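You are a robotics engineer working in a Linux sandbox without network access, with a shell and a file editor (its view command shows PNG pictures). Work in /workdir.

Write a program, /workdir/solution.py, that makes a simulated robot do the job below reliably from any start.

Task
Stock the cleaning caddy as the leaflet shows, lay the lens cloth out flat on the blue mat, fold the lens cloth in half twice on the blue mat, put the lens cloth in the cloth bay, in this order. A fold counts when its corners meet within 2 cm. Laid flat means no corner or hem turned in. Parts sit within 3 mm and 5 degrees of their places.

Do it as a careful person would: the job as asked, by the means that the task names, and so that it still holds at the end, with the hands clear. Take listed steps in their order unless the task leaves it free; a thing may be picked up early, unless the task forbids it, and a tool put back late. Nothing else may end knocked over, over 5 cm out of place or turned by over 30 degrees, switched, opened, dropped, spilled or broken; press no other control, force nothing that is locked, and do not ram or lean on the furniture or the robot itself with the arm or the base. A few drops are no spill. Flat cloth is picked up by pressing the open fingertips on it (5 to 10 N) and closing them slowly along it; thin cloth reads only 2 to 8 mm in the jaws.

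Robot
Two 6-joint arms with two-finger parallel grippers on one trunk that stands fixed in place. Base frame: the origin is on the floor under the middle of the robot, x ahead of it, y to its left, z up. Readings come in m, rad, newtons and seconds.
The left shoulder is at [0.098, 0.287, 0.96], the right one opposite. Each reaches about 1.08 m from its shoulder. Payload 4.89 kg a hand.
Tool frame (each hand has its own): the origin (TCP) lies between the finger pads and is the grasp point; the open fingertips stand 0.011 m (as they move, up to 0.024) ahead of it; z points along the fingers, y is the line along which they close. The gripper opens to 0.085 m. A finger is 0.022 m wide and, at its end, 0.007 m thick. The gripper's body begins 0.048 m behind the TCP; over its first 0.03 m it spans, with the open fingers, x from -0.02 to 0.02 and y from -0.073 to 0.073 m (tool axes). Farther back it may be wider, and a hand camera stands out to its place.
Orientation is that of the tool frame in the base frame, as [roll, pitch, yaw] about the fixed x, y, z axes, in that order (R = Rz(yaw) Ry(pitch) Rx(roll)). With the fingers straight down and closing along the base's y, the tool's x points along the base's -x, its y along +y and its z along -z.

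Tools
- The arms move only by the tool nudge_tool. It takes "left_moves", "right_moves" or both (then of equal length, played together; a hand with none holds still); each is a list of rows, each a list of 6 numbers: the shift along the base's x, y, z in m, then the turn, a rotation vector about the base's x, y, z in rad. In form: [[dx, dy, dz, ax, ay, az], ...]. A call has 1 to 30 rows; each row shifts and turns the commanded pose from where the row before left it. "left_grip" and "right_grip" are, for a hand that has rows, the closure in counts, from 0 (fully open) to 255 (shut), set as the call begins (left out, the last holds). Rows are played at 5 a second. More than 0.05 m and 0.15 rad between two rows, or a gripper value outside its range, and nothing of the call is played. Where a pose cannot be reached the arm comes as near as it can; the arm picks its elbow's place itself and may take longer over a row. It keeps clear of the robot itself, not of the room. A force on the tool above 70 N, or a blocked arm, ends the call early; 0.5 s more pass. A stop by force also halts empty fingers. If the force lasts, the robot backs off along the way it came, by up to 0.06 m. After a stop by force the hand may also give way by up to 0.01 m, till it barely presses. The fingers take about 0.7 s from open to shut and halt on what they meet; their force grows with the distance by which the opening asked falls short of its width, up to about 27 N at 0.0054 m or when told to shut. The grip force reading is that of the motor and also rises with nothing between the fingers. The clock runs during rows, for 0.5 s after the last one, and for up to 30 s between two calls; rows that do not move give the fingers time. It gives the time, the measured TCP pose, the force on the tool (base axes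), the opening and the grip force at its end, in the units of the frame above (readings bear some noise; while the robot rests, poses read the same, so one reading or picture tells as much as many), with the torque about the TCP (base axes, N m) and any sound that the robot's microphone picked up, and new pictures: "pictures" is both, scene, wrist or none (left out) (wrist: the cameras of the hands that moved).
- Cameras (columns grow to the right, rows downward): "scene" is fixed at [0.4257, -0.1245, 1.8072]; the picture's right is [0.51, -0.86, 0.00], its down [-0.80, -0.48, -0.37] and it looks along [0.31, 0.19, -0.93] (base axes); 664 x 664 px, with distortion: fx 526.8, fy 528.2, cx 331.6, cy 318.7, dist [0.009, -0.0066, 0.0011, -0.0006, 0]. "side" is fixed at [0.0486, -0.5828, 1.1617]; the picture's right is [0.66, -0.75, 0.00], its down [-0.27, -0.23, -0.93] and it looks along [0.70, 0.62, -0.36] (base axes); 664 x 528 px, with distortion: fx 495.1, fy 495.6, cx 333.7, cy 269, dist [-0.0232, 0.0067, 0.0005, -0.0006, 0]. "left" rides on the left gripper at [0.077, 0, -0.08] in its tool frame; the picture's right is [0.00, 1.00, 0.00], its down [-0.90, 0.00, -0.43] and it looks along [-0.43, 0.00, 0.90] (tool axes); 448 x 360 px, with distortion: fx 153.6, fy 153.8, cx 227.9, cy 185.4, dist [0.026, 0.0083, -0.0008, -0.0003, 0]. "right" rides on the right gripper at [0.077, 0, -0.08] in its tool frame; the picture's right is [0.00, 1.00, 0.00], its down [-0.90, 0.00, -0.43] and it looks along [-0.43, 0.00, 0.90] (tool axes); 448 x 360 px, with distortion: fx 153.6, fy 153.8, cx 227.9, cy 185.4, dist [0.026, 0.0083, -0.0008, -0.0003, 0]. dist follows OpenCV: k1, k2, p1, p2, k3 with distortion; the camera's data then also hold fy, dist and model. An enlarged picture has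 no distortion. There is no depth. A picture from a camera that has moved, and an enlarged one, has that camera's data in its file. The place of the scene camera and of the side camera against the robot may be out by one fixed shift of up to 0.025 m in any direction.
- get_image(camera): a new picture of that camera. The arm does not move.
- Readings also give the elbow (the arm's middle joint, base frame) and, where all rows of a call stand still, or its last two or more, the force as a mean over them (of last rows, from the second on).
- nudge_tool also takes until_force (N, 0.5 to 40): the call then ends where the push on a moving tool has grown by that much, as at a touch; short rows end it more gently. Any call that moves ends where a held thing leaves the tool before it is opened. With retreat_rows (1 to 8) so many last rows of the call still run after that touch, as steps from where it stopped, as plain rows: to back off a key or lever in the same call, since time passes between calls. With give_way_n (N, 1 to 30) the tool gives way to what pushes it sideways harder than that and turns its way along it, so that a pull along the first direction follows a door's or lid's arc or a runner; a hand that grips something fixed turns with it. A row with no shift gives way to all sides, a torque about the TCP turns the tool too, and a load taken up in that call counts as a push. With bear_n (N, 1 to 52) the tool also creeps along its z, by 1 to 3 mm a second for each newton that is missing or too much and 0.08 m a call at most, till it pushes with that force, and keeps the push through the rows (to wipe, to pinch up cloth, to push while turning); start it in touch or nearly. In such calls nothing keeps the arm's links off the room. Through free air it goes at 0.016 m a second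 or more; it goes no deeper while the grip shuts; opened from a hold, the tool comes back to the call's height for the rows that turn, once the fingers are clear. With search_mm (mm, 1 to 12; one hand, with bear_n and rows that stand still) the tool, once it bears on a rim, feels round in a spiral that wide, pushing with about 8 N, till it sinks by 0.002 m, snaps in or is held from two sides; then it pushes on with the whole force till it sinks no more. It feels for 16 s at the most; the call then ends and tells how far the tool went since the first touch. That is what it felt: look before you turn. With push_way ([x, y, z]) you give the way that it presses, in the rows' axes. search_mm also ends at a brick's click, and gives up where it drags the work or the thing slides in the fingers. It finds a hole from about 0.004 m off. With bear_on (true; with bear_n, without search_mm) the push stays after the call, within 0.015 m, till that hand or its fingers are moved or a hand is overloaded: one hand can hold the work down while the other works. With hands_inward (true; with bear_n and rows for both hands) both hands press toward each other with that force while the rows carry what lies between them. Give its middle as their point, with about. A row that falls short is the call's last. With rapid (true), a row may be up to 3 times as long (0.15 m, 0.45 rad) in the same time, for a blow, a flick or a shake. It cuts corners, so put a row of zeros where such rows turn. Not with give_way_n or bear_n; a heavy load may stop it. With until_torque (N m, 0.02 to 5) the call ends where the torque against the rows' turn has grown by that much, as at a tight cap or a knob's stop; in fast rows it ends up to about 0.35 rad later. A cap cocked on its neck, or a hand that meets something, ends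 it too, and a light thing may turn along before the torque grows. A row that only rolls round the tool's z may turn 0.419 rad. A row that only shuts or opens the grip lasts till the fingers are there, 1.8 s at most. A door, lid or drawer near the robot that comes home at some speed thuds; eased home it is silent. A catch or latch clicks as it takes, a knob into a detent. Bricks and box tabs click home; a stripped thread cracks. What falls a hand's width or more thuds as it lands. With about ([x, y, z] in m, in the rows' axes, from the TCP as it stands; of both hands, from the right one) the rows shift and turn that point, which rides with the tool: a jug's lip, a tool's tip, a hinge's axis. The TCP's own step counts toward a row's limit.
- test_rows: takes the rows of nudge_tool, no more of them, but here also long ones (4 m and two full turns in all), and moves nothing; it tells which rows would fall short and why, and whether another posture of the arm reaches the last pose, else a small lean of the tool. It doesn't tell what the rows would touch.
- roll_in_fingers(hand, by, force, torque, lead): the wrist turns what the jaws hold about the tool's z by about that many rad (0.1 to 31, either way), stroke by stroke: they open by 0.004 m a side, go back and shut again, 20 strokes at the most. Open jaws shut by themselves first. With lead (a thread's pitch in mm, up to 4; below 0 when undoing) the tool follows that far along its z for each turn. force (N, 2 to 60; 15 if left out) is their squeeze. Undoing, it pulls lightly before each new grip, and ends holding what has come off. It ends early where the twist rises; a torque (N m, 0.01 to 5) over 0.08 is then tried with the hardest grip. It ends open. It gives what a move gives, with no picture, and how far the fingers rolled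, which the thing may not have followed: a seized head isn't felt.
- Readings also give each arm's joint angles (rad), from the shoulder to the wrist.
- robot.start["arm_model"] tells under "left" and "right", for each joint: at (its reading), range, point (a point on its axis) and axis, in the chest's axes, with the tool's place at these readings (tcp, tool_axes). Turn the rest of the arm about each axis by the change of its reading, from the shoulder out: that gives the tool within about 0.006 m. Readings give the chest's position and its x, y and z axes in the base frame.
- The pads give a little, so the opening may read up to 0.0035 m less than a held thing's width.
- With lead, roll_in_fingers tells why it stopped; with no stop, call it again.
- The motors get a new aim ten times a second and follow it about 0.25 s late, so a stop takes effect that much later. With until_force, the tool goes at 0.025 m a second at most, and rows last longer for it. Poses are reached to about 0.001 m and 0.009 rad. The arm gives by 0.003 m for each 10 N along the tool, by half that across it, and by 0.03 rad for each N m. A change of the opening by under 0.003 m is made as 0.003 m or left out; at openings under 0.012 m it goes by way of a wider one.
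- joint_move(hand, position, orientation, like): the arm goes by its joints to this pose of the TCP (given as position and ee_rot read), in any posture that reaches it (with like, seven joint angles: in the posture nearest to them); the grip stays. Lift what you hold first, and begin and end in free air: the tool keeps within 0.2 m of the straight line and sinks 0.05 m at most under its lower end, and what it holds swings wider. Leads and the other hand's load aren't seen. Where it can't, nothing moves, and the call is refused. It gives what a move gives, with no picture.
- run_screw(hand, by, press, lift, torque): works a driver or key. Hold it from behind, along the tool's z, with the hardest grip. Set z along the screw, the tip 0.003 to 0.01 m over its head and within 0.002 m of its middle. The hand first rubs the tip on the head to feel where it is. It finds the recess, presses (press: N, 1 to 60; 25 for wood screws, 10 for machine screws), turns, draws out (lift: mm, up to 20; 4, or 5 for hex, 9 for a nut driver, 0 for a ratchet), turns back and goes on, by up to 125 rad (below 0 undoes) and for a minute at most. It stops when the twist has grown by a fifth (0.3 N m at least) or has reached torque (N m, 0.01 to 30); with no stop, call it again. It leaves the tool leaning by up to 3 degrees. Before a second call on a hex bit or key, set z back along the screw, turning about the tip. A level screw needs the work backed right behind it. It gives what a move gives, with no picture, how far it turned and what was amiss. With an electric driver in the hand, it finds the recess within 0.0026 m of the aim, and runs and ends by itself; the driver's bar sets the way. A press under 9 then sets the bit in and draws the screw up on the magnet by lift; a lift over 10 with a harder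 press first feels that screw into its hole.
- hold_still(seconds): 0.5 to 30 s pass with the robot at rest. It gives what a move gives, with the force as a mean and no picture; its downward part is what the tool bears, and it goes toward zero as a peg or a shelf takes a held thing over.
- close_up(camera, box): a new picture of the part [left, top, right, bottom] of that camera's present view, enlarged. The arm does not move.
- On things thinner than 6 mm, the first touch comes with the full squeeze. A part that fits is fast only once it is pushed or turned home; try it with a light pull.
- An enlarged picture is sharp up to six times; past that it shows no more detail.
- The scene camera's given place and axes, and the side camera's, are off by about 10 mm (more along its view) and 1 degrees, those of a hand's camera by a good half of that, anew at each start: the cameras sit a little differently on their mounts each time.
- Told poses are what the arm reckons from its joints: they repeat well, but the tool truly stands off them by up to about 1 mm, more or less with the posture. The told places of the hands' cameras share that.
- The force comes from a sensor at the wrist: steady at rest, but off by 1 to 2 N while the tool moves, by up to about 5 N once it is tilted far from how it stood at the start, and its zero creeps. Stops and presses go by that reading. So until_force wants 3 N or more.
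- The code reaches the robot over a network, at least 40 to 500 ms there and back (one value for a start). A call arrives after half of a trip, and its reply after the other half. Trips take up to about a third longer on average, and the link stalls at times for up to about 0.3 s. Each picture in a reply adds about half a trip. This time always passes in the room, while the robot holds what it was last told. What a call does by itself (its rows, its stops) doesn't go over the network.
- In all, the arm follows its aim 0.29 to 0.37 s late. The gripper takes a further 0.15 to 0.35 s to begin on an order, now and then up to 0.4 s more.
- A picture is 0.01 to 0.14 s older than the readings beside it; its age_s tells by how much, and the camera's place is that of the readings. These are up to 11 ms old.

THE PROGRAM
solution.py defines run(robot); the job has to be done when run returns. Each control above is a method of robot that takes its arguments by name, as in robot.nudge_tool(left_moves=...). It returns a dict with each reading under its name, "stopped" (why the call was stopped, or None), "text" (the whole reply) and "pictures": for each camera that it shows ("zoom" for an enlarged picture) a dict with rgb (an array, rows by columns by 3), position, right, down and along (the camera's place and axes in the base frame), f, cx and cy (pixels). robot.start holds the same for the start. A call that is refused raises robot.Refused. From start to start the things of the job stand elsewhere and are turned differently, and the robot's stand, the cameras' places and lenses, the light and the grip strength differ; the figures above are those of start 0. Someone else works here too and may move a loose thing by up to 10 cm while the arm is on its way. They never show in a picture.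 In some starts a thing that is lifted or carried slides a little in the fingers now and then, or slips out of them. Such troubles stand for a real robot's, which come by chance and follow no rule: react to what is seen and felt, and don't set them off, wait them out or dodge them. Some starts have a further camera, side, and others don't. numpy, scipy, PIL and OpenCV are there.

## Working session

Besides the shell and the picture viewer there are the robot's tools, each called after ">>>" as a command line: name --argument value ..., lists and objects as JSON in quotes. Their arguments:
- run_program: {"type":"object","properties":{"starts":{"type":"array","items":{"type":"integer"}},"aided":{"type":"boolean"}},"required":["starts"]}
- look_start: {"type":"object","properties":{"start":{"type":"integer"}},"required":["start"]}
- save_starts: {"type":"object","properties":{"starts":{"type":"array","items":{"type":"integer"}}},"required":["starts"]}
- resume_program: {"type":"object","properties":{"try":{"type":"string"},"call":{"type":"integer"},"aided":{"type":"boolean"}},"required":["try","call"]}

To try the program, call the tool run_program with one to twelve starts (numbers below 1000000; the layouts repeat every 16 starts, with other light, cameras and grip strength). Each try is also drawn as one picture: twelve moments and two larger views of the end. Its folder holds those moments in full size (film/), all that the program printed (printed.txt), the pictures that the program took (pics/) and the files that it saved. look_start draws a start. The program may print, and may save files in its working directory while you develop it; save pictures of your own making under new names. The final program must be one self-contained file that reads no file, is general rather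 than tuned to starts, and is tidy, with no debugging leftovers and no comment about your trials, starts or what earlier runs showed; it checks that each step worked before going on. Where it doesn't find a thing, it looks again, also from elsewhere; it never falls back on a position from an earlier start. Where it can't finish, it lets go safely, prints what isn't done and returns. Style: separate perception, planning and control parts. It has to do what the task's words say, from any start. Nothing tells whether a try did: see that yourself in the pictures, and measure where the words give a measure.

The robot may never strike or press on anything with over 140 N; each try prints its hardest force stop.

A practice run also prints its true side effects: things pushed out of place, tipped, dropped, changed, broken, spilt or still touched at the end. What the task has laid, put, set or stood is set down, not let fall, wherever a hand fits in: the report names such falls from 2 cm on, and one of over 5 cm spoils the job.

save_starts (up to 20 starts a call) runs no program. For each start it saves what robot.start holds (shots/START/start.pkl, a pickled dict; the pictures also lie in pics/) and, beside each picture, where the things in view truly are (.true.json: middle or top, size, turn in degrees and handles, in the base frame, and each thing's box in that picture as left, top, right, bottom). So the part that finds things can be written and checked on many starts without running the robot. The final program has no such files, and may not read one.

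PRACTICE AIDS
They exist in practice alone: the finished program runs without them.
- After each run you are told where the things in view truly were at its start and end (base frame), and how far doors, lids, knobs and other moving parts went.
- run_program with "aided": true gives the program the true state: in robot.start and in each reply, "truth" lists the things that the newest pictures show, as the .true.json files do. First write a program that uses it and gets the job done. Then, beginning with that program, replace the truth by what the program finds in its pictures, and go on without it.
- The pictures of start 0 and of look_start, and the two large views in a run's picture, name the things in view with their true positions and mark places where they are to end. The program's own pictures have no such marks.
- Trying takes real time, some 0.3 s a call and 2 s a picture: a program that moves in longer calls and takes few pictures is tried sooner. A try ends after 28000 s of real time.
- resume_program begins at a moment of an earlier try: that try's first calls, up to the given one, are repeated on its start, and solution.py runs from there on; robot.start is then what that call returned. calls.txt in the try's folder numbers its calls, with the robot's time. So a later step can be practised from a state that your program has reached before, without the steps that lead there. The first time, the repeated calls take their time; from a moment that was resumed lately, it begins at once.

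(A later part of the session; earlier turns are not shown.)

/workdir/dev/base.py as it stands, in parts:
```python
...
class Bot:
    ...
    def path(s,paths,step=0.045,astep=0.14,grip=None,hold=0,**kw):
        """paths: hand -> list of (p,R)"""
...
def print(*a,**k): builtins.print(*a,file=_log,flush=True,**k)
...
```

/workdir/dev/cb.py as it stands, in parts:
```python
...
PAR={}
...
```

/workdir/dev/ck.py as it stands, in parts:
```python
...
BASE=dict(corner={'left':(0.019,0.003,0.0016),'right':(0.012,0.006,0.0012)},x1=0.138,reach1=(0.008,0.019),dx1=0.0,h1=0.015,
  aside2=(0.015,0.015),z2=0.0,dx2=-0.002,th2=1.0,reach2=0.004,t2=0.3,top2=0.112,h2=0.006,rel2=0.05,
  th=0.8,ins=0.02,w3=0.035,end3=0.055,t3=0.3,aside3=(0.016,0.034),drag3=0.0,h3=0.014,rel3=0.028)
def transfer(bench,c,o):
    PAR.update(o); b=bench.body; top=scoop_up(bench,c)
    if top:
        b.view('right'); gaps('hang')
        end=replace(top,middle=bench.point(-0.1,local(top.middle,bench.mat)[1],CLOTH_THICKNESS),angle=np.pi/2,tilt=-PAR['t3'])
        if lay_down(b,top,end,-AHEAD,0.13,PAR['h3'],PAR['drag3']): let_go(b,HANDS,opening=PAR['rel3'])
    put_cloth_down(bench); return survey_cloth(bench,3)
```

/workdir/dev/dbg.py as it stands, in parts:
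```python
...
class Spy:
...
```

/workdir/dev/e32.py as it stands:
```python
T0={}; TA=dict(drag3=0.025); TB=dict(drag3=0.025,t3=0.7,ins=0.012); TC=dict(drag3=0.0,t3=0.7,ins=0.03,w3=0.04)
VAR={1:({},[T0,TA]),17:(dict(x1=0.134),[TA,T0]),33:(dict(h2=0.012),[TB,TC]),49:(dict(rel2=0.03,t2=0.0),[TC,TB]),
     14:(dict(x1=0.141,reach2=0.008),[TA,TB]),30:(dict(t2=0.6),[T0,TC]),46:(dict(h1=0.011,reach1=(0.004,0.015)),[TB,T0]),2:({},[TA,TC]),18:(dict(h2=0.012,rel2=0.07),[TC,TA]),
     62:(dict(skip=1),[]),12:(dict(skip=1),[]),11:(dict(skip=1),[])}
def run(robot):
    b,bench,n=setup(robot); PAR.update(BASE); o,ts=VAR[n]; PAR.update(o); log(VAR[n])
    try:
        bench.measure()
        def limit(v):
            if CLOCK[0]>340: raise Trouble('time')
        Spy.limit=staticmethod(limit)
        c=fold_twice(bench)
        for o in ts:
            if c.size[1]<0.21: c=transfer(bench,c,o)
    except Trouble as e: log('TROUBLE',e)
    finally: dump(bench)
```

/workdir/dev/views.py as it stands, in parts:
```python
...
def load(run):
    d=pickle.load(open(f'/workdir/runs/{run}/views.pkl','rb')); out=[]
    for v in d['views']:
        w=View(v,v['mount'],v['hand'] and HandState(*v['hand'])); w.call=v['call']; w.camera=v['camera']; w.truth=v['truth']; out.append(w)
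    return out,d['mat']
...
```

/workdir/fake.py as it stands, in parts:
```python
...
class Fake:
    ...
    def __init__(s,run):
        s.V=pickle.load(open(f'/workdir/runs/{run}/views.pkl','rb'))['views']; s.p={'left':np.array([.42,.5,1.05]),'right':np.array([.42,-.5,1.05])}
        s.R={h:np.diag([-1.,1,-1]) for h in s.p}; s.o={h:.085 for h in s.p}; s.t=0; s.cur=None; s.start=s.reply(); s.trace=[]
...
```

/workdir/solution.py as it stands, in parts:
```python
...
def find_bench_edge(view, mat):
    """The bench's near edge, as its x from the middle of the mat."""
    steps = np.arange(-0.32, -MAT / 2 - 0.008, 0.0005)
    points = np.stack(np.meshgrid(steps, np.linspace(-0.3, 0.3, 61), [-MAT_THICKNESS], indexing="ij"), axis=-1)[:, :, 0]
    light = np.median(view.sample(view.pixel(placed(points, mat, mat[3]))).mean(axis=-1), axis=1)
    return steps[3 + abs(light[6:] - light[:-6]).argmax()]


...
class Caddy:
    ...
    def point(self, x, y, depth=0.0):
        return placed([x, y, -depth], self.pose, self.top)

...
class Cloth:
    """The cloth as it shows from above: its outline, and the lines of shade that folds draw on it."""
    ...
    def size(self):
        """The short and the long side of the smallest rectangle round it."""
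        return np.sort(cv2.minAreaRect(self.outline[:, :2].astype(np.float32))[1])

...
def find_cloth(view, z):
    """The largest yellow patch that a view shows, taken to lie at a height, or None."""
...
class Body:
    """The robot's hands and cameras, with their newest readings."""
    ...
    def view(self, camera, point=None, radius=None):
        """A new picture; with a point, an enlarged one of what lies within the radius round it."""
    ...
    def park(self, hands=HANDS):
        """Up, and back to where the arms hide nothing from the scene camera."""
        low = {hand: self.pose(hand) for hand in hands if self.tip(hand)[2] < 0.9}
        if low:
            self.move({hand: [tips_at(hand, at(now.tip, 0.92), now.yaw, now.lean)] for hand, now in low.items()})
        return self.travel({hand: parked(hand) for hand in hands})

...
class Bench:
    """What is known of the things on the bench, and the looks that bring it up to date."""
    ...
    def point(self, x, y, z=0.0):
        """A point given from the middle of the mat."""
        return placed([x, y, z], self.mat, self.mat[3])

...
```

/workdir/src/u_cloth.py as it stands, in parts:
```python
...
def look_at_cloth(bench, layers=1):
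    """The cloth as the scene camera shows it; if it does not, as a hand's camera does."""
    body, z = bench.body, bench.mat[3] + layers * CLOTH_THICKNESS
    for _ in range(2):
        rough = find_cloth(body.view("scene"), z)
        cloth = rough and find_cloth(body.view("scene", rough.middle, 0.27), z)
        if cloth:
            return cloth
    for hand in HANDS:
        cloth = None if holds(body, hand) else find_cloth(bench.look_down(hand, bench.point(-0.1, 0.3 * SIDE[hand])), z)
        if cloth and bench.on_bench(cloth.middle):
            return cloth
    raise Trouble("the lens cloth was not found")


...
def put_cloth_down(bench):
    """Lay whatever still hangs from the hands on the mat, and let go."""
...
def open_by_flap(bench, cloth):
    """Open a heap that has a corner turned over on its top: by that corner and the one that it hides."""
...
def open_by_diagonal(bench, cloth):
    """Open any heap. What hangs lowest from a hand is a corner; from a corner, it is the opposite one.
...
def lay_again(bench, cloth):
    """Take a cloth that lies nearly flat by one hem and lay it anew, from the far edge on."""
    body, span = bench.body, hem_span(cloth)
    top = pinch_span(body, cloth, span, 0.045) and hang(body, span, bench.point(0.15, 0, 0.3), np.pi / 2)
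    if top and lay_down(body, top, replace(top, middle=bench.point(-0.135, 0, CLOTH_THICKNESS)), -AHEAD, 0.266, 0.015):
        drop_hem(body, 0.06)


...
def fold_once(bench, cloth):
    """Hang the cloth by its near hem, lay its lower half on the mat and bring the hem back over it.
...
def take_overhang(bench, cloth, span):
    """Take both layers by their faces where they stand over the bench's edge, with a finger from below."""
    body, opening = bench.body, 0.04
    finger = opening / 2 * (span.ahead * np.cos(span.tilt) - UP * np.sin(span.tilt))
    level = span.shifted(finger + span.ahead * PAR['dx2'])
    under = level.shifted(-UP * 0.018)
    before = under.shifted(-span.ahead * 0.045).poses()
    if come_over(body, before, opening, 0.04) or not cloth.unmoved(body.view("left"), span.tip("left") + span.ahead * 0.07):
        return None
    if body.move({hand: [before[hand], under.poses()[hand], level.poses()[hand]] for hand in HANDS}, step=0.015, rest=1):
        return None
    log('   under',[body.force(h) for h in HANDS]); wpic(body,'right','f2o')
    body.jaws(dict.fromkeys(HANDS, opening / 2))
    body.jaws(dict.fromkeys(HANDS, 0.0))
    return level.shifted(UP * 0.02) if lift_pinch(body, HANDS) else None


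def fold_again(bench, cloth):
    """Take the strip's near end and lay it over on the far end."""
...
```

```bash
cd /workdir && sed -i 's/or not cloth.unmoved(body.view("left"), span.tip("left") + span.ahead \* 0.07):/or not (cloth.unmoved(body.view("left"), span.tip("left") + span.ahead * 0.07) or 1):/' src/u_cloth.py && ./build.sh dev/dbg.py dev/cb.py dev/ck.py dev/e32.py; cat > /tmp/dry.py <<'E'
import sys,os; sys.path.insert(0,'/workdir'); os.chdir('/tmp/dry_start1')
from fake import *
exec(open('/workdir/solution.py').read())
R='038_start1'; f=Fake(R); S=[v for v in f.V if v['camera']=='scene']; PAR.update(BASE)
b=Body(Spy(f)); bench=Bench(b); bench.mat=pickle.load(open(f'/workdir/runs/{R}/views.pkl','rb'))['mat']; b.mounts['scene'][:]=S[-1]['mount']
def getc(v): f.cur=v; return find_cloth(b.view('scene',bench.point(0,0),0.2),0.745)
f.cur=[v for v in S if v['call']<40][-1]; bench.edge=find_bench_edge(b.view('scene',bench.point(0,0),0.3),bench.mat); print('edge',bench.edge); bench.edge=-0.2203
cs=[(v,getc(v)) for v in S if v['truth'].get('lens cloth') and v['call']>40]
Cloth.unmoved=lambda *a:True
def show(tag):
    print(tag,f.t); 
    for p,R_ in f.trace: print('  ',np.round(p['left'],3),np.round(p['right'],3),np.round(R_['left'][:,2],2),np.round(R_['right'][:,2],2))
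    f.trace.clear()
v,c=[(v,c) for v,c in cs if c and c.spread>0.9][1]; f.cur=v; b.park(); fold_once(bench,c); b.park(); show('F1')
v,c=[(v,c) for v,c in cs if c and c.size[0]<0.18 and c.size[1]>0.26][-1]; f.cur=v; fold_again(bench,c); b.park(); show('F2')
v,c=[(v,c) for v,c in cs if c and c.size[1]<0.2][1]; f.cur=v; transfer(bench,c,{}); show('F3')
v,c=[(v,c) for v,c in cs if c and c.spread>0.9][1]; f.cur=v; lay_again(bench,c); b.park(); show('again')
v,c=cs[1]; f.cur=v; open_by_diagonal(bench,c); put_cloth_down(bench); b.park(); show('diag')
v,c=cs[1]; f.cur=v; open_by_flap(bench,c); b.park(); show('flap')
E
python3 /tmp/dry.py 2>&1 | cut -c1-120 | tail -150
```

```text
edge -0.22049999999999992
F1 36.39999999999999
   [0.42 0.5  1.05] [ 0.42 -0.5   1.05] [-0. -0. -1.] [-0. -0. -1.]
   [0.666 0.007 0.858] [ 0.67  -0.26   0.858] [-0. -0. -1.] [ 0. -0. -1.]
   [0.666 0.007 0.793] [ 0.67  -0.26   0.793] [-0. -0. -1.] [ 0.  0. -1.]
   [0.666 0.007 0.77 ] [ 0.67 -0.26  0.77] [-0. -0. -1.] [ 0.  0. -1.]
   [0.666 0.007 0.77 ] [ 0.67 -0.26  0.77] [-0. -0. -1.] [ 0.  0. -1.]
   [0.666 0.007 0.77 ] [ 0.67 -0.26  0.77] [-0. -0. -1.] [ 0.  0. -1.]
   [0.666 0.007 0.79 ] [ 0.67 -0.26  0.79] [-0. -0. -1.] [ 0.  0. -1.]
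   [ 0.601 -0.1    1.067] [ 0.868 -0.101  1.066] [-0. -0. -1.] [ 0.16  0.03 -0.99]
   [ 0.601 -0.1    1.067] [ 0.868 -0.101  1.066] [-0. -0. -1.] [ 0.16  0.03 -0.99]
   [0.602 0.07  0.871] [0.868 0.068 0.87 ] [-0. -0. -1.] [ 0.2   0.09 -0.98]
   [0.602 0.07  0.871] [0.868 0.068 0.87 ] [-0. -0. -1.] [ 0.2   0.09 -0.98]
   [ 0.601 -0.071  0.806] [ 0.872 -0.062  0.806] [ 0. -0. -1.] [-0. -0. -1.]
   [ 0.601 -0.094  0.786] [ 0.872 -0.083  0.786] [ 0. -0. -1.] [-0. -0. -1.]
   [ 0.601 -0.094  0.786] [ 0.872 -0.083  0.786] [ 0. -0. -1.] [-0. -0. -1.]
   [ 0.601 -0.094  0.826] [ 0.872 -0.083  0.826] [ 0. -0. -1.] [-0. -0. -1.]
   [ 0.601 -0.094  0.943] [ 0.871 -0.083  0.943] [ 0. -0. -1.] [ 0.02  0.   -1.  ]
   [0.42 0.5  1.05] [ 0.42 -0.5   1.05] [-0. -0. -1.] [-0.  0. -1.]
F2 60.79999999999998
   [0.543 0.025 0.844] [ 0.543 -0.087  0.844] [ 0.84 -0.04 -0.54] [ 0.84  0.03 -0.54]
   [0.543 0.025 0.794] [ 0.543 -0.087  0.794] [ 0.84 -0.04 -0.54] [ 0.84  0.03 -0.54]
   [0.588 0.025 0.772] [ 0.588 -0.087  0.772] [ 0.84 -0.04 -0.54] [ 0.84  0.03 -0.54]
   [0.588 0.025 0.772] [ 0.588 -0.087  0.772] [ 0.84 -0.04 -0.54] [ 0.84  0.03 -0.54]
   [0.588 0.025 0.772] [ 0.588 -0.087  0.772] [ 0.84 -0.04 -0.54] [ 0.84  0.03 -0.54]
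   [0.588 0.025 0.792] [ 0.588 -0.087  0.792] [ 0.84 -0.04 -0.54] [ 0.84  0.03 -0.54]
   [0.838 0.024 0.802] [ 0.828 -0.085  0.801] [-0.11 -0.01 -0.99] [-0.21  0.02 -0.98]
   [0.854 0.025 0.783] [ 0.844 -0.085  0.783] [-0.09 -0.03 -1.  ] [-0.22  0.06 -0.97]
   [0.854 0.025 0.783] [ 0.844 -0.085  0.783] [-0.09 -0.03 -1.  ] [-0.22  0.06 -0.97]
   [0.854 0.025 0.823] [ 0.844 -0.085  0.823] [-0.09 -0.03 -1.  ] [-0.22  0.06 -0.97]
   [0.852 0.026 0.943] [ 0.842 -0.086  0.943] [ 0.03 -0.07 -1.  ] [-0.12  0.08 -0.99]
   [0.42 0.5  1.05] [ 0.42 -0.5   1.05] [-0. -0. -1.] [ 0.  0. -1.]
F3 84.8
   [0.731 0.044 0.867] [ 0.714 -0.069  0.867] [ 0.7  -0.14 -0.7 ] [ 0.71 -0.07 -0.7 ]
   [0.731 0.044 0.802] [ 0.714 -0.069  0.802] [ 0.7  -0.14 -0.7 ] [ 0.71 -0.07 -0.7 ]
   [0.765 0.039 0.777] [ 0.749 -0.074  0.777] [ 0.7  -0.14 -0.7 ] [ 0.71 -0.07 -0.7 ]
   [0.765 0.039 0.777] [ 0.749 -0.074  0.777] [ 0.7  -0.14 -0.7 ] [ 0.71 -0.07 -0.7 ]
   [0.765 0.039 0.777] [ 0.749 -0.074  0.777] [ 0.7  -0.14 -0.7 ] [ 0.71 -0.07 -0.7 ]
   [0.886 0.021 0.965] [ 0.873 -0.091  0.966] [ 0.19 -0.06 -0.98] [ 0.04  0.01 -1.  ]
   [0.717 0.022 0.791] [ 0.717 -0.092  0.791] [ 0.3  -0.04 -0.95] [ 0.3   0.04 -0.95]
   [0.712 0.022 0.784] [ 0.712 -0.092  0.784] [ 0.3  -0.04 -0.95] [ 0.3   0.04 -0.95]
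   [0.712 0.022 0.784] [ 0.712 -0.092  0.784] [ 0.3  -0.04 -0.95] [ 0.3   0.04 -0.95]
   [0.712 0.022 0.874] [ 0.712 -0.092  0.874] [ 0.3  -0.04 -0.95] [ 0.3   0.04 -0.95]
   [0.712 0.022 0.942] [ 0.712 -0.092  0.942] [ 0.3  -0.04 -0.95] [ 0.3   0.04 -0.95]
   [0.42 0.5  1.05] [ 0.42 -0.5   1.05] [-0. -0. -1.] [-0.  0. -1.]
again 114.40000000000005
   [0.663 0.006 0.858] [ 0.667 -0.258  0.858] [-0.  0. -1.] [-0. -0. -1.]
   [0.663 0.006 0.793] [ 0.667 -0.258  0.793] [-0.  0. -1.] [-0. -0. -1.]
   [0.663 0.006 0.77 ] [ 0.667 -0.258  0.77 ] [-0.  0. -1.] [-0. -0. -1.]
   [0.663 0.006 0.77 ] [ 0.667 -0.258  0.77 ] [-0.  0. -1.] [-0. -0. -1.]
   [0.663 0.006 0.77 ] [ 0.667 -0.258  0.77 ] [-0.  0. -1.] [-0. -0. -1.]
   [0.663 0.006 0.79 ] [ 0.667 -0.258  0.79 ] [-0.  0. -1.] [-0. -0. -1.]
   [0.956 0.012 1.062] [ 0.962 -0.259  1.065] [ 0.54 -0.16 -0.83] [ 0.31  0.01 -0.95]
   [0.956 0.012 1.062] [ 0.962 -0.259  1.065] [ 0.54 -0.16 -0.83] [ 0.31  0.01 -0.95]
   [0.689 0.009 0.793] [ 0.689 -0.258  0.793] [-0. -0. -1.] [-0. -0. -1.]
   [0.684 0.009 0.783] [ 0.684 -0.258  0.783] [-0. -0. -1.] [-0. -0. -1.]
   [0.684 0.009 0.783] [ 0.684 -0.258  0.783] [-0. -0. -1.] [-0. -0. -1.]
   [0.684 0.009 0.823] [ 0.684 -0.258  0.823] [-0. -0. -1.] [-0. -0. -1.]
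   [0.684 0.009 0.943] [ 0.684 -0.258  0.943] [-0. -0. -1.] [-0. -0. -1.]
   [0.42 0.5  1.05] [ 0.42 -0.5   1.05] [ 0. -0. -1.] [-0.  0. -1.]
diag 202.0
   [0.837 0.309 0.856] [ 0.42 -0.5   1.05] [-0. -0. -1.] [-0.  0. -1.]
   [0.837 0.309 0.801] [ 0.42 -0.5   1.05] [-0. -0. -1.] [-0.  0. -1.]
   [0.837 0.309 0.769] [ 0.42 -0.5   1.05] [-0. -0. -1.] [-0.  0. -1.]
   [0.837 0.309 0.769] [ 0.42 -0.5   1.05] [-0. -0. -1.] [-0.  0. -1.]
   [0.837 0.309 0.769] [ 0.42 -0.5   1.05] [-0. -0. -1.] [-0.  0. -1.]
   [0.837 0.309 0.789] [ 0.42 -0.5   1.05] [-0. -0. -1.] [-0.  0. -1.]
   [0.837 0.309 0.789] [ 0.42 -0.5   1.05] [-0. -0. -1.] [-0.  0. -1.]
   [ 0.738 -0.246  1.2  ] [ 0.42 -0.5   1.05] [ 0.52 -0.38 -0.76] [-0.  0. -1.]
   [ 0.738 -0.246  1.2  ] [ 0.42 -0.5   1.05] [ 0.52 -0.38 -0.76] [-0.  0. -1.]
   [0.749 0.191 0.779] [ 0.42 -0.5   1.05] [-0.   -0.72 -0.7 ] [-0.  0. -1.]
   [0.749 0.191 0.779] [ 0.42 -0.5   1.05] [-0.   -0.72 -0.7 ] [-0.  0. -1.]
   [0.749 0.191 0.869] [ 0.42 -0.5   1.05] [-0.   -0.72 -0.7 ] [-0.  0. -1.]
   [1.029 0.225 0.854] [ 0.42 -0.5   1.05] [ 0.38 -0.08 -0.92] [-0.  0. -1.]
   [1.03  0.225 0.8  ] [ 0.42 -0.5   1.05] [ 0.36 -0.08 -0.93] [-0.  0. -1.]
   [1.03  0.225 0.768] [ 0.42 -0.5   1.05] [ 0.36 -0.08 -0.93] [-0.  0. -1.]
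   [1.03  0.225 0.768] [ 0.42 -0.5   1.05] [ 0.36 -0.08 -0.93] [-0.  0. -1.]
   [1.03  0.225 0.768] [ 0.42 -0.5   1.05] [ 0.36 -0.08 -0.93] [-0.  0. -1.]
   [1.03  0.225 0.788] [ 0.42 -0.5   1.05] [ 0.36 -0.08 -0.93] [-0.  0. -1.]
   [1.03  0.225 0.788] [ 0.42 -0.5   1.05] [ 0.36 -0.08 -0.93] [-0.  0. -1.]
   [ 0.738 -0.246  1.2  ] [ 0.42 -0.5   1.05] [ 0.52 -0.38 -0.76] [-0.  0. -1.]
   [ 0.738 -0.246  1.2  ] [ 0.42 -0.5   1.05] [ 0.52 -0.38 -0.76] [-0.  0. -1.]
   [0.749 0.191 0.779] [ 0.42 -0.5   1.05] [-0.   -0.72 -0.7 ] [-0.  0. -1.]
   [0.749 0.191 0.779] [ 0.42 -0.5   1.05] [-0.   -0.72 -0.7 ] [-0.  0. -1.]
   [0.749 0.191 0.869] [ 0.42 -0.5   1.05] [-0.   -0.72 -0.7 ] [-0.  0. -1.]
   [1.029 0.225 0.854] [ 0.42 -0.5   1.05] [ 0.38 -0.08 -0.92] [-0.  0. -1.]
   [1.03  0.225 0.8  ] [ 0.42 -0.5   1.05] [ 0.36 -0.08 -0.93] [-0.  0. -1.]
   [1.03  0.225 0.768] [ 0.42 -0.5   1.05] [ 0.36 -0.08 -0.93] [-0.  0. -1.]
   [1.03  0.225 0.768] [ 0.42 -0.5   1.05] [ 0.36 -0.08 -0.93] [-0.  0. -1.]
   [1.03  0.225 0.768] [ 0.42 -0.5   1.05] [ 0.36 -0.08 -0.93] [-0.  0. -1.]
   [1.03  0.225 0.788] [ 0.42 -0.5   1.05] [ 0.36 -0.08 -0.93] [-0.  0. -1.]
   [1.03  0.225 0.788] [ 0.42 -0.5   1.05] [ 0.36 -0.08 -0.93] [-0.  0. -1.]
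   [ 0.738 -0.246  1.2  ] [ 0.42 -0.5   1.05] [ 0.52 -0.38 -0.76] [-0.  0. -1.]
   [ 0.738 -0.246  1.2  ] [ 0.42 -0.5   1.05] [ 0.52 -0.38 -0.76] [-0.  0. -1.]
   [0.749 0.191 0.779] [ 0.42 -0.5   1.05] [-0.   -0.72 -0.7 ] [-0.  0. -1.]
   [0.749 0.191 0.779] [ 0.42 -0.5   1.05] [-0.   -0.72 -0.7 ] [-0.  0. -1.]
   [0.749 0.191 0.869] [ 0.42 -0.5   1.05] [-0.   -0.72 -0.7 ] [-0.  0. -1.]
   [0.749 0.191 0.936] [ 0.42 -0.5   1.05] [-0.   -0.72 -0.7 ] [-0.  0. -1.]
   [0.42 0.5  1.05] [ 0.42 -0.5   1.05] [ 0. -0. -1.] [-0.  0. -1.]
flap 213.4
   [0.828 0.11  0.975] [ 0.42 -0.5   1.05] [-0.  0. -1.] [-0.  0. -1.]
   [0.847 0.247 0.975] [ 0.42 -0.5   1.05] [-0.  0. -1.] [-0.  0. -1.]
   [0.42 0.5  1.05] [ 0.42 -0.5   1.05] [ 0. -0. -1.] [-0.  0. -1.]
```

>>> run_program --starts '[1,17,33,49,14,30,46,2,18,62,12,11]' --aided true

```text
start 1: the program ran to its end; ended at 344 s after 184 calls; force stops 0; side effects: cc cleaner on the floor; cc rinse on the floor; cc swabs on the floor; cc brush on the floor; cc loupe on the floor; cc tissue on the floor; picture: runs/039_start1/film.png
truly, at the start (base frame, m): cleaning caddy middle [0.748, -0.5, 0.755], turned 2.0 degrees; lens cleaner bottle middle [0.803, 0.126, 0.786], turned 124.0 degrees; rinse bottle middle [0.762, 0.287, 0.786], turned 41.0 degrees; air blower middle [0.738, 0.406, 0.801], turned -100.0 degrees; swab tube middle [0.842, 0.359, 0.782], turned -139.0 degrees; lens brush middle [0.694, 0.305, 0.787], turned 165.0 degrees; loupe middle [0.661, 0.241, 0.767], turned -180.0 degrees; lens tissue pack middle [0.66, 0.157, 0.776], turned -102.0 degrees; lens cloth middle [0.906, 0.209, 0.747], its own corners [[0.894, 0.301, 0.756], [0.889, 0.083, 0.741], [0.914, 0.247, 0.744],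 [0.916, 0.154, 0.757]], 35% lying open; blue mat top [0.818, -0.125, 0.742], turned -90.0 degrees; cloth bay top [0.75, -0.566, 0.744], turned 2.0 degrees
truly, at the end (base frame, m): cleaning caddy middle [0.748, -0.5, 0.755], turned 2.0 degrees; lens cleaner bottle middle [0.492, 0.125, 0.018], turned -167.0 degrees; rinse bottle middle [0.547, 0.627, 0.018], turned -12.0 degrees; air blower middle [0.738, 0.406, 0.801], turned -100.0 degrees; swab tube middle [0.498, 0.554, 0.015], turned -179.0 degrees; lens brush middle [0.463, 0.604, 0.012], turned -176.0 degrees; loupe middle [0.477, 0.315, 0.027], turned -174.0 degrees; lens tissue pack middle [0.481, 0.207, 0.036], turned -112.0 degrees; lens cloth middle [0.973, -0.116, 0.918], its own corners [[0.968, -0.269, 1.041], [0.968, 0.032, 1.039], [0.986, 0.015, 0.771], [0.973, -0.239, 0.781]], 10% lying open; blue mat top [0.818, -0.125, 0.742], turned -90.0 degrees; cloth bay top [0.75, -0.566, 0.744], turned 2.0 degrees; leaflet middle [1.146, -0.141, 0.873], turned -93.0 degrees

start 17: the program ran to its end; ended at 300 s after 165 calls; force stops 0; side effects: cc cleaner on the floor; cc rinse on the floor; cc swabs on the floor; cc brush on the floor; cc loupe on the floor; cc tissue on the floor; picture: runs/039_start17/film.png
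truly, at the start (base frame, m): cleaning caddy middle [0.748, -0.5, 0.755], turned 2.0 degrees; lens cleaner bottle middle [0.803, 0.126, 0.786], turned 124.0 degrees; rinse bottle middle [0.762, 0.287, 0.786], turned 41.0 degrees; air blower middle [0.738, 0.406, 0.801], turned -100.0 degrees; swab tube middle [0.842, 0.359, 0.782], turned -139.0 degrees; lens brush middle [0.694, 0.305, 0.787], turned 165.0 degrees; loupe middle [0.661, 0.241, 0.767], turned -180.0 degrees; lens tissue pack middle [0.66, 0.157, 0.776], turned -102.0 degrees; lens cloth middle [0.906, 0.209, 0.747], its own corners [[0.894, 0.301, 0.756], [0.889, 0.083, 0.741], [0.914, 0.247, 0.744], [0.916, 0.154, 0.757]], 35% lying open; blue mat top [0.818, -0.125, 0.742], turned -90.0 degrees; cloth bay top [0.75, -0.566, 0.744], turned 2.0 degrees
truly, at the end (base frame, m): cleaning caddy middle [0.748, -0.5, 0.755], turned 2.0 degrees; lens cleaner bottle middle [0.438, 0.217, 0.018], turned 21.0 degrees; rinse bottle middle [-1.442, 0.957, 0.018], turned -18.0 degrees; air blower middle [0.738, 0.406, 0.801], turned -100.0 degrees; swab tube middle [0.452, 0.38, 0.015], turned 134.0 degrees; lens brush middle [0.716, 0.411, 0.012], turned 178.0 degrees; loupe middle [0.482, 0.299, 0.027], turned -176.0 degrees; lens tissue pack middle [0.297, 0.255, 0.011], turned -105.0 degrees; lens cloth middle [0.756, -0.022, 0.75], its own corners [[0.803, -0.113, 0.755], [0.849, -0.06, 0.743], [0.847, -0.049, 0.748], [0.824, -0.093, 0.752]], 28% lying open; blue mat top [0.818, -0.125, 0.742], turned -90.0 degrees; cloth bay top [0.75, -0.566, 0.744], turned 2.0 degrees

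start 33: the program ran to its end; ended at 341 s after 163 calls; force stops 0; side effects: cc cleaner on the floor; cc rinse on the floor; cc swabs on the floor; cc brush on the floor; cc loupe on the floor; cc tissue on the floor; picture: runs/039_start33/film.png
truly, at the start (base frame, m): cleaning caddy middle [0.748, -0.5, 0.755], turned 2.0 degrees; lens cleaner bottle middle [0.803, 0.126, 0.786], turned 124.0 degrees; rinse bottle middle [0.762, 0.287, 0.786], turned 41.0 degrees; air blower middle [0.738, 0.406, 0.801], turned -100.0 degrees; swab tube middle [0.842, 0.359, 0.782], turned -139.0 degrees; lens brush middle [0.694, 0.305, 0.787], turned 165.0 degrees; loupe middle [0.661, 0.241, 0.767], turned -180.0 degrees; lens tissue pack middle [0.66, 0.157, 0.776], turned -102.0 degrees; lens cloth middle [0.906, 0.209, 0.747], its own corners [[0.894, 0.301, 0.756], [0.889, 0.083, 0.741], [0.914, 0.247, 0.744], [0.916, 0.154, 0.757]], 35% lying open; blue mat top [0.818, -0.125, 0.742], turned -90.0 degrees; cloth bay top [0.75, -0.566, 0.744], turned 2.0 degrees
truly, at the end (base frame, m): cleaning caddy middle [0.748, -0.5, 0.755], turned 2.0 degrees; lens cleaner bottle middle [0.547, 0.055, 0.018], turned -152.0 degrees; rinse bottle middle [0.521, 0.378, 0.018], turned -43.0 degrees; air blower middle [0.738, 0.406, 0.801], turned -100.0 degrees; swab tube middle [0.32, -0.252, 0.015], turned 159.0 degrees; lens brush middle [0.478, 0.622, 0.012], turned -180.0 degrees; loupe middle [0.479, 0.292, 0.027], turned -178.0 degrees; lens tissue pack middle [0.48, 0.206, 0.036], turned -112.0 degrees; lens cloth middle [0.799, -0.126, 0.744], its own corners [[0.956, 0.031, 0.743], [0.956, -0.27, 0.743], [0.663, -0.273, 0.743], [0.666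, 0.025, 0.744]], 100% lying open; blue mat top [0.818, -0.125, 0.742], turned -90.0 degrees; cloth bay top [0.75, -0.566, 0.744], turned 2.0 degrees

start 49: the program ran to its end; ended at 338 s after 183 calls; force stops 0; side effects: cc cleaner on the floor; cc rinse on the floor; cc swabs on the floor; cc brush on the floor; cc loupe on the floor; cc tissue on the floor; picture: runs/039_start49/film.png
truly, at the start (base frame, m): cleaning caddy middle [0.748, -0.5, 0.755], turned 2.0 degrees; lens cleaner bottle middle [0.803, 0.126, 0.786], turned 124.0 degrees; rinse bottle middle [0.762, 0.287, 0.786], turned 41.0 degrees; air blower middle [0.738, 0.406, 0.801], turned -100.0 degrees; swab tube middle [0.842, 0.359, 0.782], turned -139.0 degrees; lens brush middle [0.694, 0.305, 0.787], turned 165.0 degrees; loupe middle [0.661, 0.241, 0.767], turned -180.0 degrees; lens tissue pack middle [0.66, 0.157, 0.776], turned -102.0 degrees; lens cloth middle [0.906, 0.209, 0.747], its own corners [[0.894, 0.301, 0.756], [0.889, 0.083, 0.741], [0.914, 0.247, 0.744], [0.916, 0.154, 0.757]], 35% lying open; blue mat top [0.818, -0.125, 0.742], turned -90.0 degrees; cloth bay top [0.75, -0.566, 0.744], turned 2.0 degrees
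truly, at the end (base frame, m): cleaning caddy middle [0.748, -0.5, 0.755], turned 2.0 degrees; lens cleaner bottle middle [0.476, 0.057, 0.018], turned 177.0 degrees; rinse bottle middle [0.417, 0.361, 0.046], turned -89.0 degrees; air blower middle [0.738, 0.406, 0.801], turned -100.0 degrees; swab tube middle [0.479, 0.408, 0.042], turned -167.0 degrees; lens brush middle [0.337, 0.612, 0.012], turned 151.0 degrees; loupe middle [0.475, 0.288, 0.027], turned -179.0 degrees; lens tissue pack middle [0.63, 0.767, 0.028], turned 75.0 degrees; lens cloth middle [0.76, -0.022, 0.749], its own corners [[0.824, -0.096, 0.757], [0.849, -0.064, 0.752], [0.826, -0.1, 0.749], [0.829, -0.096, 0.752]], 28% lying open; blue mat top [0.818, -0.125, 0.742], turned -90.0 degrees; cloth bay top [0.75, -0.566, 0.744], turned 2.0 degrees

start 14: the program ran to its end; ended at 341 s after 195 calls; force stops 0; side effects: cc cleaner on the floor; cc rinse on the floor; cc blower on the floor; cc swabs on the floor; cc loupe on the floor; cc tissue on the floor; picture: runs/039_start14/film.png
truly, at the start (base frame, m): cleaning caddy middle [0.79, -0.414, 0.755], turned 96.0 degrees; lens cleaner bottle middle [0.714, 0.153, 0.786], turned -45.0 degrees; rinse bottle middle [0.643, 0.147, 0.786], turned -80.0 degrees; air blower middle [0.799, 0.206, 0.801], turned -88.0 degrees; swab tube middle [0.646, 0.393, 0.782], turned -19.0 degrees; lens brush middle [0.775, 0.454, 0.787], turned 88.0 degrees; loupe middle [0.757, 0.372, 0.767], turned 134.0 degrees; lens tissue pack middle [0.684, 0.22, 0.776], turned -158.0 degrees; lens cloth middle [0.906, 0.259, 0.747], its own corners [[0.894, 0.351, 0.756], [0.889, 0.133, 0.741], [0.914, 0.297, 0.744], [0.916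, 0.204, 0.757]], 35% lying open; blue mat top [0.818, -0.075, 0.742], turned -90.0 degrees; cloth bay top [0.855, -0.406, 0.744], turned 96.0 degrees
truly, at the end (base frame, m): cleaning caddy middle [0.79, -0.414, 0.755], turned 96.0 degrees; lens cleaner bottle middle [0.529, 0.168, 0.018], turned -125.0 degrees; rinse bottle middle [0.443, 0.514, 0.018], turned 3.0 degrees; air blower middle [0.5, 0.556, 0.024], turned 164.0 degrees; swab tube middle [0.517, 0.487, 0.015], turned -23.0 degrees; lens brush middle [0.775, 0.454, 0.787], turned 88.0 degrees; loupe middle [0.48, 0.422, 0.027], turned 129.0 degrees; lens tissue pack middle [0.509, 0.075, 0.011], turned -177.0 degrees; lens cloth middle [0.735, 0.081, 0.756], its own corners [[0.726, 0.124, 0.748], [0.781, -0.05, 0.743], [0.691, -0.065, 0.755], [0.744, 0.082, 0.743]], 38% lying open; blue mat top [0.818, -0.075, 0.742], turned -90.0 degrees; cloth bay top [0.855, -0.406, 0.744], turned 96.0 degrees

start 30: the program ran to its end; ended at 302 s after 166 calls; force stops 0; side effects: cc cleaner on the floor; cc rinse on the floor; cc blower on the floor; cc swabs on the floor; cc loupe on the floor; cc tissue on the floor; picture: runs/039_start30/film.png
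truly, at the start (base frame, m): cleaning caddy middle [0.79, -0.413, 0.755], turned 96.0 degrees; lens cleaner bottle middle [0.713, 0.153, 0.786], turned -45.0 degrees; rinse bottle middle [0.643, 0.147, 0.786], turned -80.0 degrees; air blower middle [0.799, 0.206, 0.801], turned -88.0 degrees; swab tube middle [0.646, 0.393, 0.782], turned -19.0 degrees; lens brush middle [0.775, 0.454, 0.787], turned 88.0 degrees; loupe middle [0.757, 0.372, 0.767], turned 134.0 degrees; lens tissue pack middle [0.684, 0.22, 0.776], turned -158.0 degrees; lens cloth middle [0.906, 0.26, 0.747], its own corners [[0.894, 0.352, 0.756], [0.889, 0.134, 0.741], [0.914, 0.298, 0.744], [0.916, 0.205, 0.757]], 35% lying open; blue mat top [0.818, -0.075, 0.742], turned -90.0 degrees; cloth bay top [0.855, -0.406, 0.744], turned 96.0 degrees
truly, at the end (base frame, m): cleaning caddy middle [0.79, -0.413, 0.755], turned 96.0 degrees; lens cleaner bottle middle [0.954, 0.391, 0.018], turned -38.0 degrees; rinse bottle middle [0.428, 0.254, 0.018], turned -177.0 degrees; air blower middle [0.526, 0.748, 0.024], turned -6.0 degrees; swab tube middle [0.479, 0.524, 0.015], turned -2.0 degrees; lens brush middle [0.775, 0.454, 0.787], turned 88.0 degrees; loupe middle [-0.141, 0.48, 0.021], turned 86.0 degrees; lens tissue pack middle [0.543, 0.275, 0.028], turned 152.0 degrees; lens cloth middle [0.773, -0.014, 0.75], its own corners [[0.826, -0.097, 0.759], [0.846, -0.08, 0.75], [0.814, -0.089, 0.743], [0.837, -0.078, 0.751]], 26% lying open; blue mat top [0.818, -0.075, 0.742], turned -90.0 degrees; cloth bay top [0.855, -0.406, 0.744], turned 96.0 degrees

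start 46: the program ran to its end; ended at 341 s after 162 calls; force stops 0; side effects: cc rinse on the floor; cc blower on the floor; cc swabs on the floor; cc loupe on the floor; cc tissue on the floor; cc rinse was dropped, not set down; picture: runs/039_start46/film.png
truly, at the start (base frame, m): cleaning caddy middle [0.79, -0.414, 0.755], turned 96.0 degrees; lens cleaner bottle middle [0.714, 0.153, 0.786], turned -45.0 degrees; rinse bottle middle [0.643, 0.147, 0.786], turned -80.0 degrees; air blower middle [0.799, 0.206, 0.801], turned -88.0 degrees; swab tube middle [0.646, 0.393, 0.782], turned -19.0 degrees; lens brush middle [0.775, 0.454, 0.787], turned 88.0 degrees; loupe middle [0.757, 0.372, 0.767], turned 134.0 degrees; lens tissue pack middle [0.684, 0.22, 0.776], turned -158.0 degrees; lens cloth middle [0.906, 0.259, 0.747], its own corners [[0.894, 0.351, 0.756], [0.889, 0.133, 0.741], [0.914, 0.297, 0.744], [0.916, 0.204, 0.757]], 35% lying open; blue mat top [0.818, -0.075, 0.742], turned -90.0 degrees; cloth bay top [0.855, -0.406, 0.744], turned 96.0 degrees
truly, at the end (base frame, m): cleaning caddy middle [0.79, -0.414, 0.755], turned 96.0 degrees; lens cleaner bottle middle [0.626, 0.185, 0.758], turned -113.0 degrees; rinse bottle middle [0.226, 0.193, 0.018], turned -96.0 degrees; air blower middle [0.913, 0.373, 0.024], turned 114.0 degrees; swab tube middle [0.656, 0.478, 0.015], turned 73.0 degrees; lens brush middle [0.775, 0.454, 0.787], turned 88.0 degrees; loupe middle [0.106, 0.805, 0.021], turned -71.0 degrees; lens tissue pack middle [0.483, 0.27, 0.036], turned -157.0 degrees; lens cloth middle [0.772, 0.009, 0.747], its own corners [[0.827, -0.073, 0.759], [0.859, -0.045, 0.745], [0.863, -0.05, 0.75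], [0.836, -0.059, 0.753]], 31% lying open; blue mat top [0.818, -0.075, 0.742], turned -90.0 degrees; cloth bay top [0.855, -0.406, 0.744], turned 96.0 degrees

start 2: the program ran to its end; ended at 345 s after 193 calls; force stops 0; side effects: cc cleaner on the floor; cc rinse on the floor; cc swabs on the floor; cc loupe on the floor; cc tissue on the floor; cc cloth is still touched; picture: runs/039_start2/film.png
truly, at the start (base frame, m): cleaning caddy middle [0.825, -0.462, 0.755], turned 7.0 degrees; lens cleaner bottle middle [0.737, 0.232, 0.786], turned -125.0 degrees; rinse bottle middle [0.705, 0.131, 0.787], turned -165.0 degrees; air blower middle [0.877, 0.423, 0.801], turned 94.0 degrees; swab tube middle [0.677, 0.19, 0.782], turned 110.0 degrees; lens brush middle [0.914, 0.489, 0.787], turned 180.0 degrees; loupe middle [0.718, 0.394, 0.767], turned -62.0 degrees; lens tissue pack middle [0.818, 0.272, 0.776], turned 48.0 degrees; lens cloth middle [0.956, 0.259, 0.747], its own corners [[0.944, 0.351, 0.756], [0.939, 0.133, 0.741], [0.964, 0.297, 0.744], [0.966, 0.204, 0.757]], 35% lying open; blue mat top [0.868, -0.075, 0.742], turned -90.0 degrees; cloth bay top [0.834, -0.528, 0.744], turned 7.0 degrees
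truly, at the end (base frame, m): cleaning caddy middle [0.825, -0.462, 0.755], turned 7.0 degrees; lens cleaner bottle middle [0.473, 0.364, 0.018], turned -176.0 degrees; rinse bottle middle [0.482, 0.202, 0.046], turned 156.0 degrees; air blower middle [0.877, 0.423, 0.801], turned 94.0 degrees; swab tube middle [0.595, 0.294, 0.015], turned 46.0 degrees; lens brush middle [0.914, 0.489, 0.787], turned 180.0 degrees; loupe middle [0.479, 0.444, 0.027], turned -38.0 degrees; lens tissue pack middle [0.543, 0.273, 0.011], turned 42.0 degrees; lens cloth middle [0.797, 0.062, 0.751], its own corners [[0.776, -0.126, 0.76], [0.72, 0.008, 0.744], [0.8, 0.217, 0.782], [0.737, -0.016, 0.749]], 38% lying open; blue mat top [0.868, -0.075, 0.742], turned -90.0 degrees; cloth bay top [0.834, -0.528, 0.744], turned 7.0 degrees

start 18: the program ran to its end; ended at 340 s after 195 calls; force stops 0; side effects: cc cleaner on the floor; cc rinse on the floor; cc swabs on the floor; cc loupe on the floor; cc tissue on the floor; cc cloth is still touched; picture: runs/039_start18/film.png
truly, at the start (base frame, m): cleaning caddy middle [0.825, -0.462, 0.755], turned 7.0 degrees; lens cleaner bottle middle [0.737, 0.232, 0.786], turned -125.0 degrees; rinse bottle middle [0.705, 0.131, 0.787], turned -165.0 degrees; air blower middle [0.877, 0.423, 0.801], turned 94.0 degrees; swab tube middle [0.677, 0.19, 0.782], turned 110.0 degrees; lens brush middle [0.914, 0.489, 0.787], turned 180.0 degrees; loupe middle [0.718, 0.394, 0.767], turned -62.0 degrees; lens tissue pack middle [0.818, 0.272, 0.776], turned 48.0 degrees; lens cloth middle [0.956, 0.259, 0.747], its own corners [[0.944, 0.351, 0.756], [0.939, 0.133, 0.741], [0.964, 0.297, 0.744], [0.966,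 0.204, 0.757]], 35% lying open; blue mat top [0.868, -0.075, 0.742], turned -90.0 degrees; cloth bay top [0.834, -0.528, 0.744], turned 7.0 degrees
truly, at the end (base frame, m): cleaning caddy middle [0.825, -0.462, 0.755], turned 7.0 degrees; lens cleaner bottle middle [0.484, 0.217, 0.018], turned -178.0 degrees; rinse bottle middle [0.438, 0.253, 0.018], turned -14.0 degrees; air blower middle [0.877, 0.423, 0.801], turned 94.0 degrees; swab tube middle [0.838, 1.121, 0.015], turned 61.0 degrees; lens brush middle [0.914, 0.489, 0.787], turned 180.0 degrees; loupe middle [0.483, 0.473, 0.027], turned -39.0 degrees; lens tissue pack middle [0.347, 0.499, 0.011], turned -3.0 degrees; lens cloth middle [0.82, -0.211, 1.022], its own corners [[0.811, -0.232, 0.857], [0.803, -0.248, 0.87], [0.849, -0.132, 1.072], [0.848, -0.137, 1.061]], 15% lying open; blue mat top [0.868, -0.075, 0.742], turned -90.0 degrees; cloth bay top [0.834, -0.528, 0.744], turned 7.0 degrees

start 62: the program ran to its end; ended at 341 s after 189 calls; force stops 0; side effects: cc cleaner on the floor; cc rinse on the floor; cc blower on the floor; cc swabs on the floor; cc loupe on the floor; cc tissue on the floor; picture: runs/039_start62/film.png
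truly, at the start (base frame, m): cleaning caddy middle [0.79, -0.413, 0.755], turned 96.0 degrees; lens cleaner bottle middle [0.713, 0.153, 0.786], turned -45.0 degrees; rinse bottle middle [0.643, 0.147, 0.786], turned -80.0 degrees; air blower middle [0.799, 0.206, 0.801], turned -88.0 degrees; swab tube middle [0.646, 0.393, 0.782], turned -19.0 degrees; lens brush middle [0.775, 0.454, 0.787], turned 88.0 degrees; loupe middle [0.757, 0.372, 0.767], turned 134.0 degrees; lens tissue pack middle [0.684, 0.22, 0.776], turned -158.0 degrees; lens cloth middle [0.906, 0.26, 0.747], its own corners [[0.894, 0.352, 0.756], [0.889, 0.134, 0.741], [0.914, 0.298, 0.744], [0.916, 0.205, 0.757]], 35% lying open; blue mat top [0.818, -0.075, 0.742], turned -90.0 degrees; cloth bay top [0.855, -0.406, 0.744], turned 96.0 degrees
truly, at the end (base frame, m): cleaning caddy middle [0.79, -0.413, 0.755], turned 96.0 degrees; lens cleaner bottle middle [0.631, 0.311, 0.018], turned -159.0 degrees; rinse bottle middle [0.294, -0.14, 0.018], turned 50.0 degrees; air blower middle [0.931, -0.163, 0.024], turned 155.0 degrees; swab tube middle [0.338, 0.219, 0.015], turned -53.0 degrees; lens brush middle [0.775, 0.454, 0.787], turned 88.0 degrees; loupe middle [0.348, 0.677, 0.021], turned 32.0 degrees; lens tissue pack middle [0.455, 0.318, 0.011], turned -155.0 degrees; lens cloth middle [0.748, 0.086, 0.754], its own corners [[0.786, 0.287, 0.76], [0.779, 0.028, 0.756], [0.792, -0.087, 0.765], [0.773, 0.03, 0.761]], 31% lying open; blue mat top [0.818, -0.075, 0.742], turned -90.0 degrees; cloth bay top [0.855, -0.406, 0.744], turned 96.0 degrees

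start 12: the program ran to its end; ended at 342 s after 169 calls; force stops 0; side effects: cc cleaner on the floor; cc rinse on the floor; cc blower on the floor; cc swabs on the floor; cc brush on the floor; cc tissue on the floor; picture: runs/039_start12/film.png
truly, at the start (base frame, m): cleaning caddy middle [0.827, -0.33, 0.756], turned 19.0 degrees; lens cleaner bottle middle [0.735, 0.273, 0.786], turned 102.0 degrees; rinse bottle middle [0.644, 0.27, 0.786], turned -166.0 degrees; air blower middle [0.669, 0.445, 0.801], turned 72.0 degrees; swab tube middle [0.622, 0.335, 0.782], turned 141.0 degrees; lens brush middle [0.695, 0.374, 0.787], turned -179.0 degrees; loupe middle [0.676, 0.564, 0.767], turned 49.0 degrees; lens tissue pack middle [0.753, 0.347, 0.776], turned 173.0 degrees; lens cloth middle [0.907, 0.359, 0.747], its own corners [[0.894, 0.451, 0.756], [0.889, 0.233, 0.741], [0.914, 0.397, 0.744], [0.916, 0.304, 0.757]], 35% lying open; blue mat top [0.818, 0.025, 0.742], turned -90.0 degrees; cloth bay top [0.849, -0.392, 0.745], turned 19.0 degrees
truly, at the end (base frame, m): cleaning caddy middle [0.827, -0.33, 0.756], turned 19.0 degrees; lens cleaner bottle middle [0.364, 0.504, 0.018], turned 29.0 degrees; rinse bottle middle [0.446, 0.594, 0.018], turned -20.0 degrees; air blower middle [1.268, 0.281, 0.024], turned 180.0 degrees; swab tube middle [1.254, 0.409, 0.015], turned -170.0 degrees; lens brush middle [0.347, 0.422, 0.012], turned -142.0 degrees; loupe middle [0.676, 0.564, 0.767], turned 49.0 degrees; lens tissue pack middle [0.591, 0.593, 0.011], turned -6.0 degrees; lens cloth middle [0.709, 0.045, 0.75], its own corners [[0.657, 0.251, 0.76], [0.826, 0.04, 0.743], [0.65, -0.15, 0.746], [0.839, 0.03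, 0.749]], 42% lying open; blue mat top [0.818, 0.025, 0.742], turned -90.0 degrees; cloth bay top [0.849, -0.392, 0.745], turned 19.0 degrees; leaflet middle [1.142, 0.103, 0.873], turned -94.0 degrees

start 11: the program ran to its end; ended at 342 s after 164 calls; force stops 0; side effects: cc cleaner on the floor; cc rinse on the floor; cc swabs on the floor; cc brush on the floor; cc tissue on the floor; cc cloth is still touched; picture: runs/039_start11/film.png
truly, at the start (base frame, m): cleaning caddy middle [0.821, -0.416, 0.756], turned -20.0 degrees; lens cleaner bottle middle [0.805, 0.165, 0.786], turned 84.0 degrees; rinse bottle middle [0.823, 0.291, 0.786], turned -26.0 degrees; air blower middle [0.854, 0.445, 0.801], turned -102.0 degrees; swab tube middle [0.762, 0.232, 0.782], turned 131.0 degrees; lens brush middle [0.698, 0.152, 0.787], turned -72.0 degrees; loupe middle [0.755, 0.44, 0.767], turned -32.0 degrees; lens tissue pack middle [0.749, 0.308, 0.776], turned -3.0 degrees; lens cloth middle [0.956, 0.259, 0.747], its own corners [[0.944, 0.351, 0.756], [0.939, 0.133, 0.741], [0.964, 0.297, 0.744], [0.966, 0.204, 0.757]], 35% lying open; blue mat top [0.868, -0.075, 0.742], turned -90.0 degrees; cloth bay top [0.798, -0.478, 0.745], turned -20.0 degrees
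truly, at the end (base frame, m): cleaning caddy middle [0.821, -0.416, 0.756], turned -20.0 degrees; lens cleaner bottle middle [0.479, 0.152, 0.018], turned -3.0 degrees; rinse bottle middle [0.48, 0.341, 0.046], turned -33.0 degrees; air blower middle [0.854, 0.445, 0.801], turned -102.0 degrees; swab tube middle [0.324, 0.173, 0.015], turned 15.0 degrees; lens brush middle [0.536, 0.287, 0.012], turned 174.0 degrees; loupe middle [0.755, 0.44, 0.767], turned -32.0 degrees; lens tissue pack middle [0.693, 0.356, 0.011], turned 99.0 degrees; lens cloth middle [0.819, 0.081, 0.749], its own corners [[0.883, -0.076, 0.745], [0.758, 0.004, 0.75], [0.772, 0.27, 0.777], [0.78, 0.036, 0.768]], 43% lying open; blue mat top [0.868, -0.075, 0.742], turned -90.0 degrees; cloth bay top [0.798, -0.478, 0.745], turned -20.0 degrees; leaflet middle [1.212, -0.129, 0.873], turned -88.0 degrees
```

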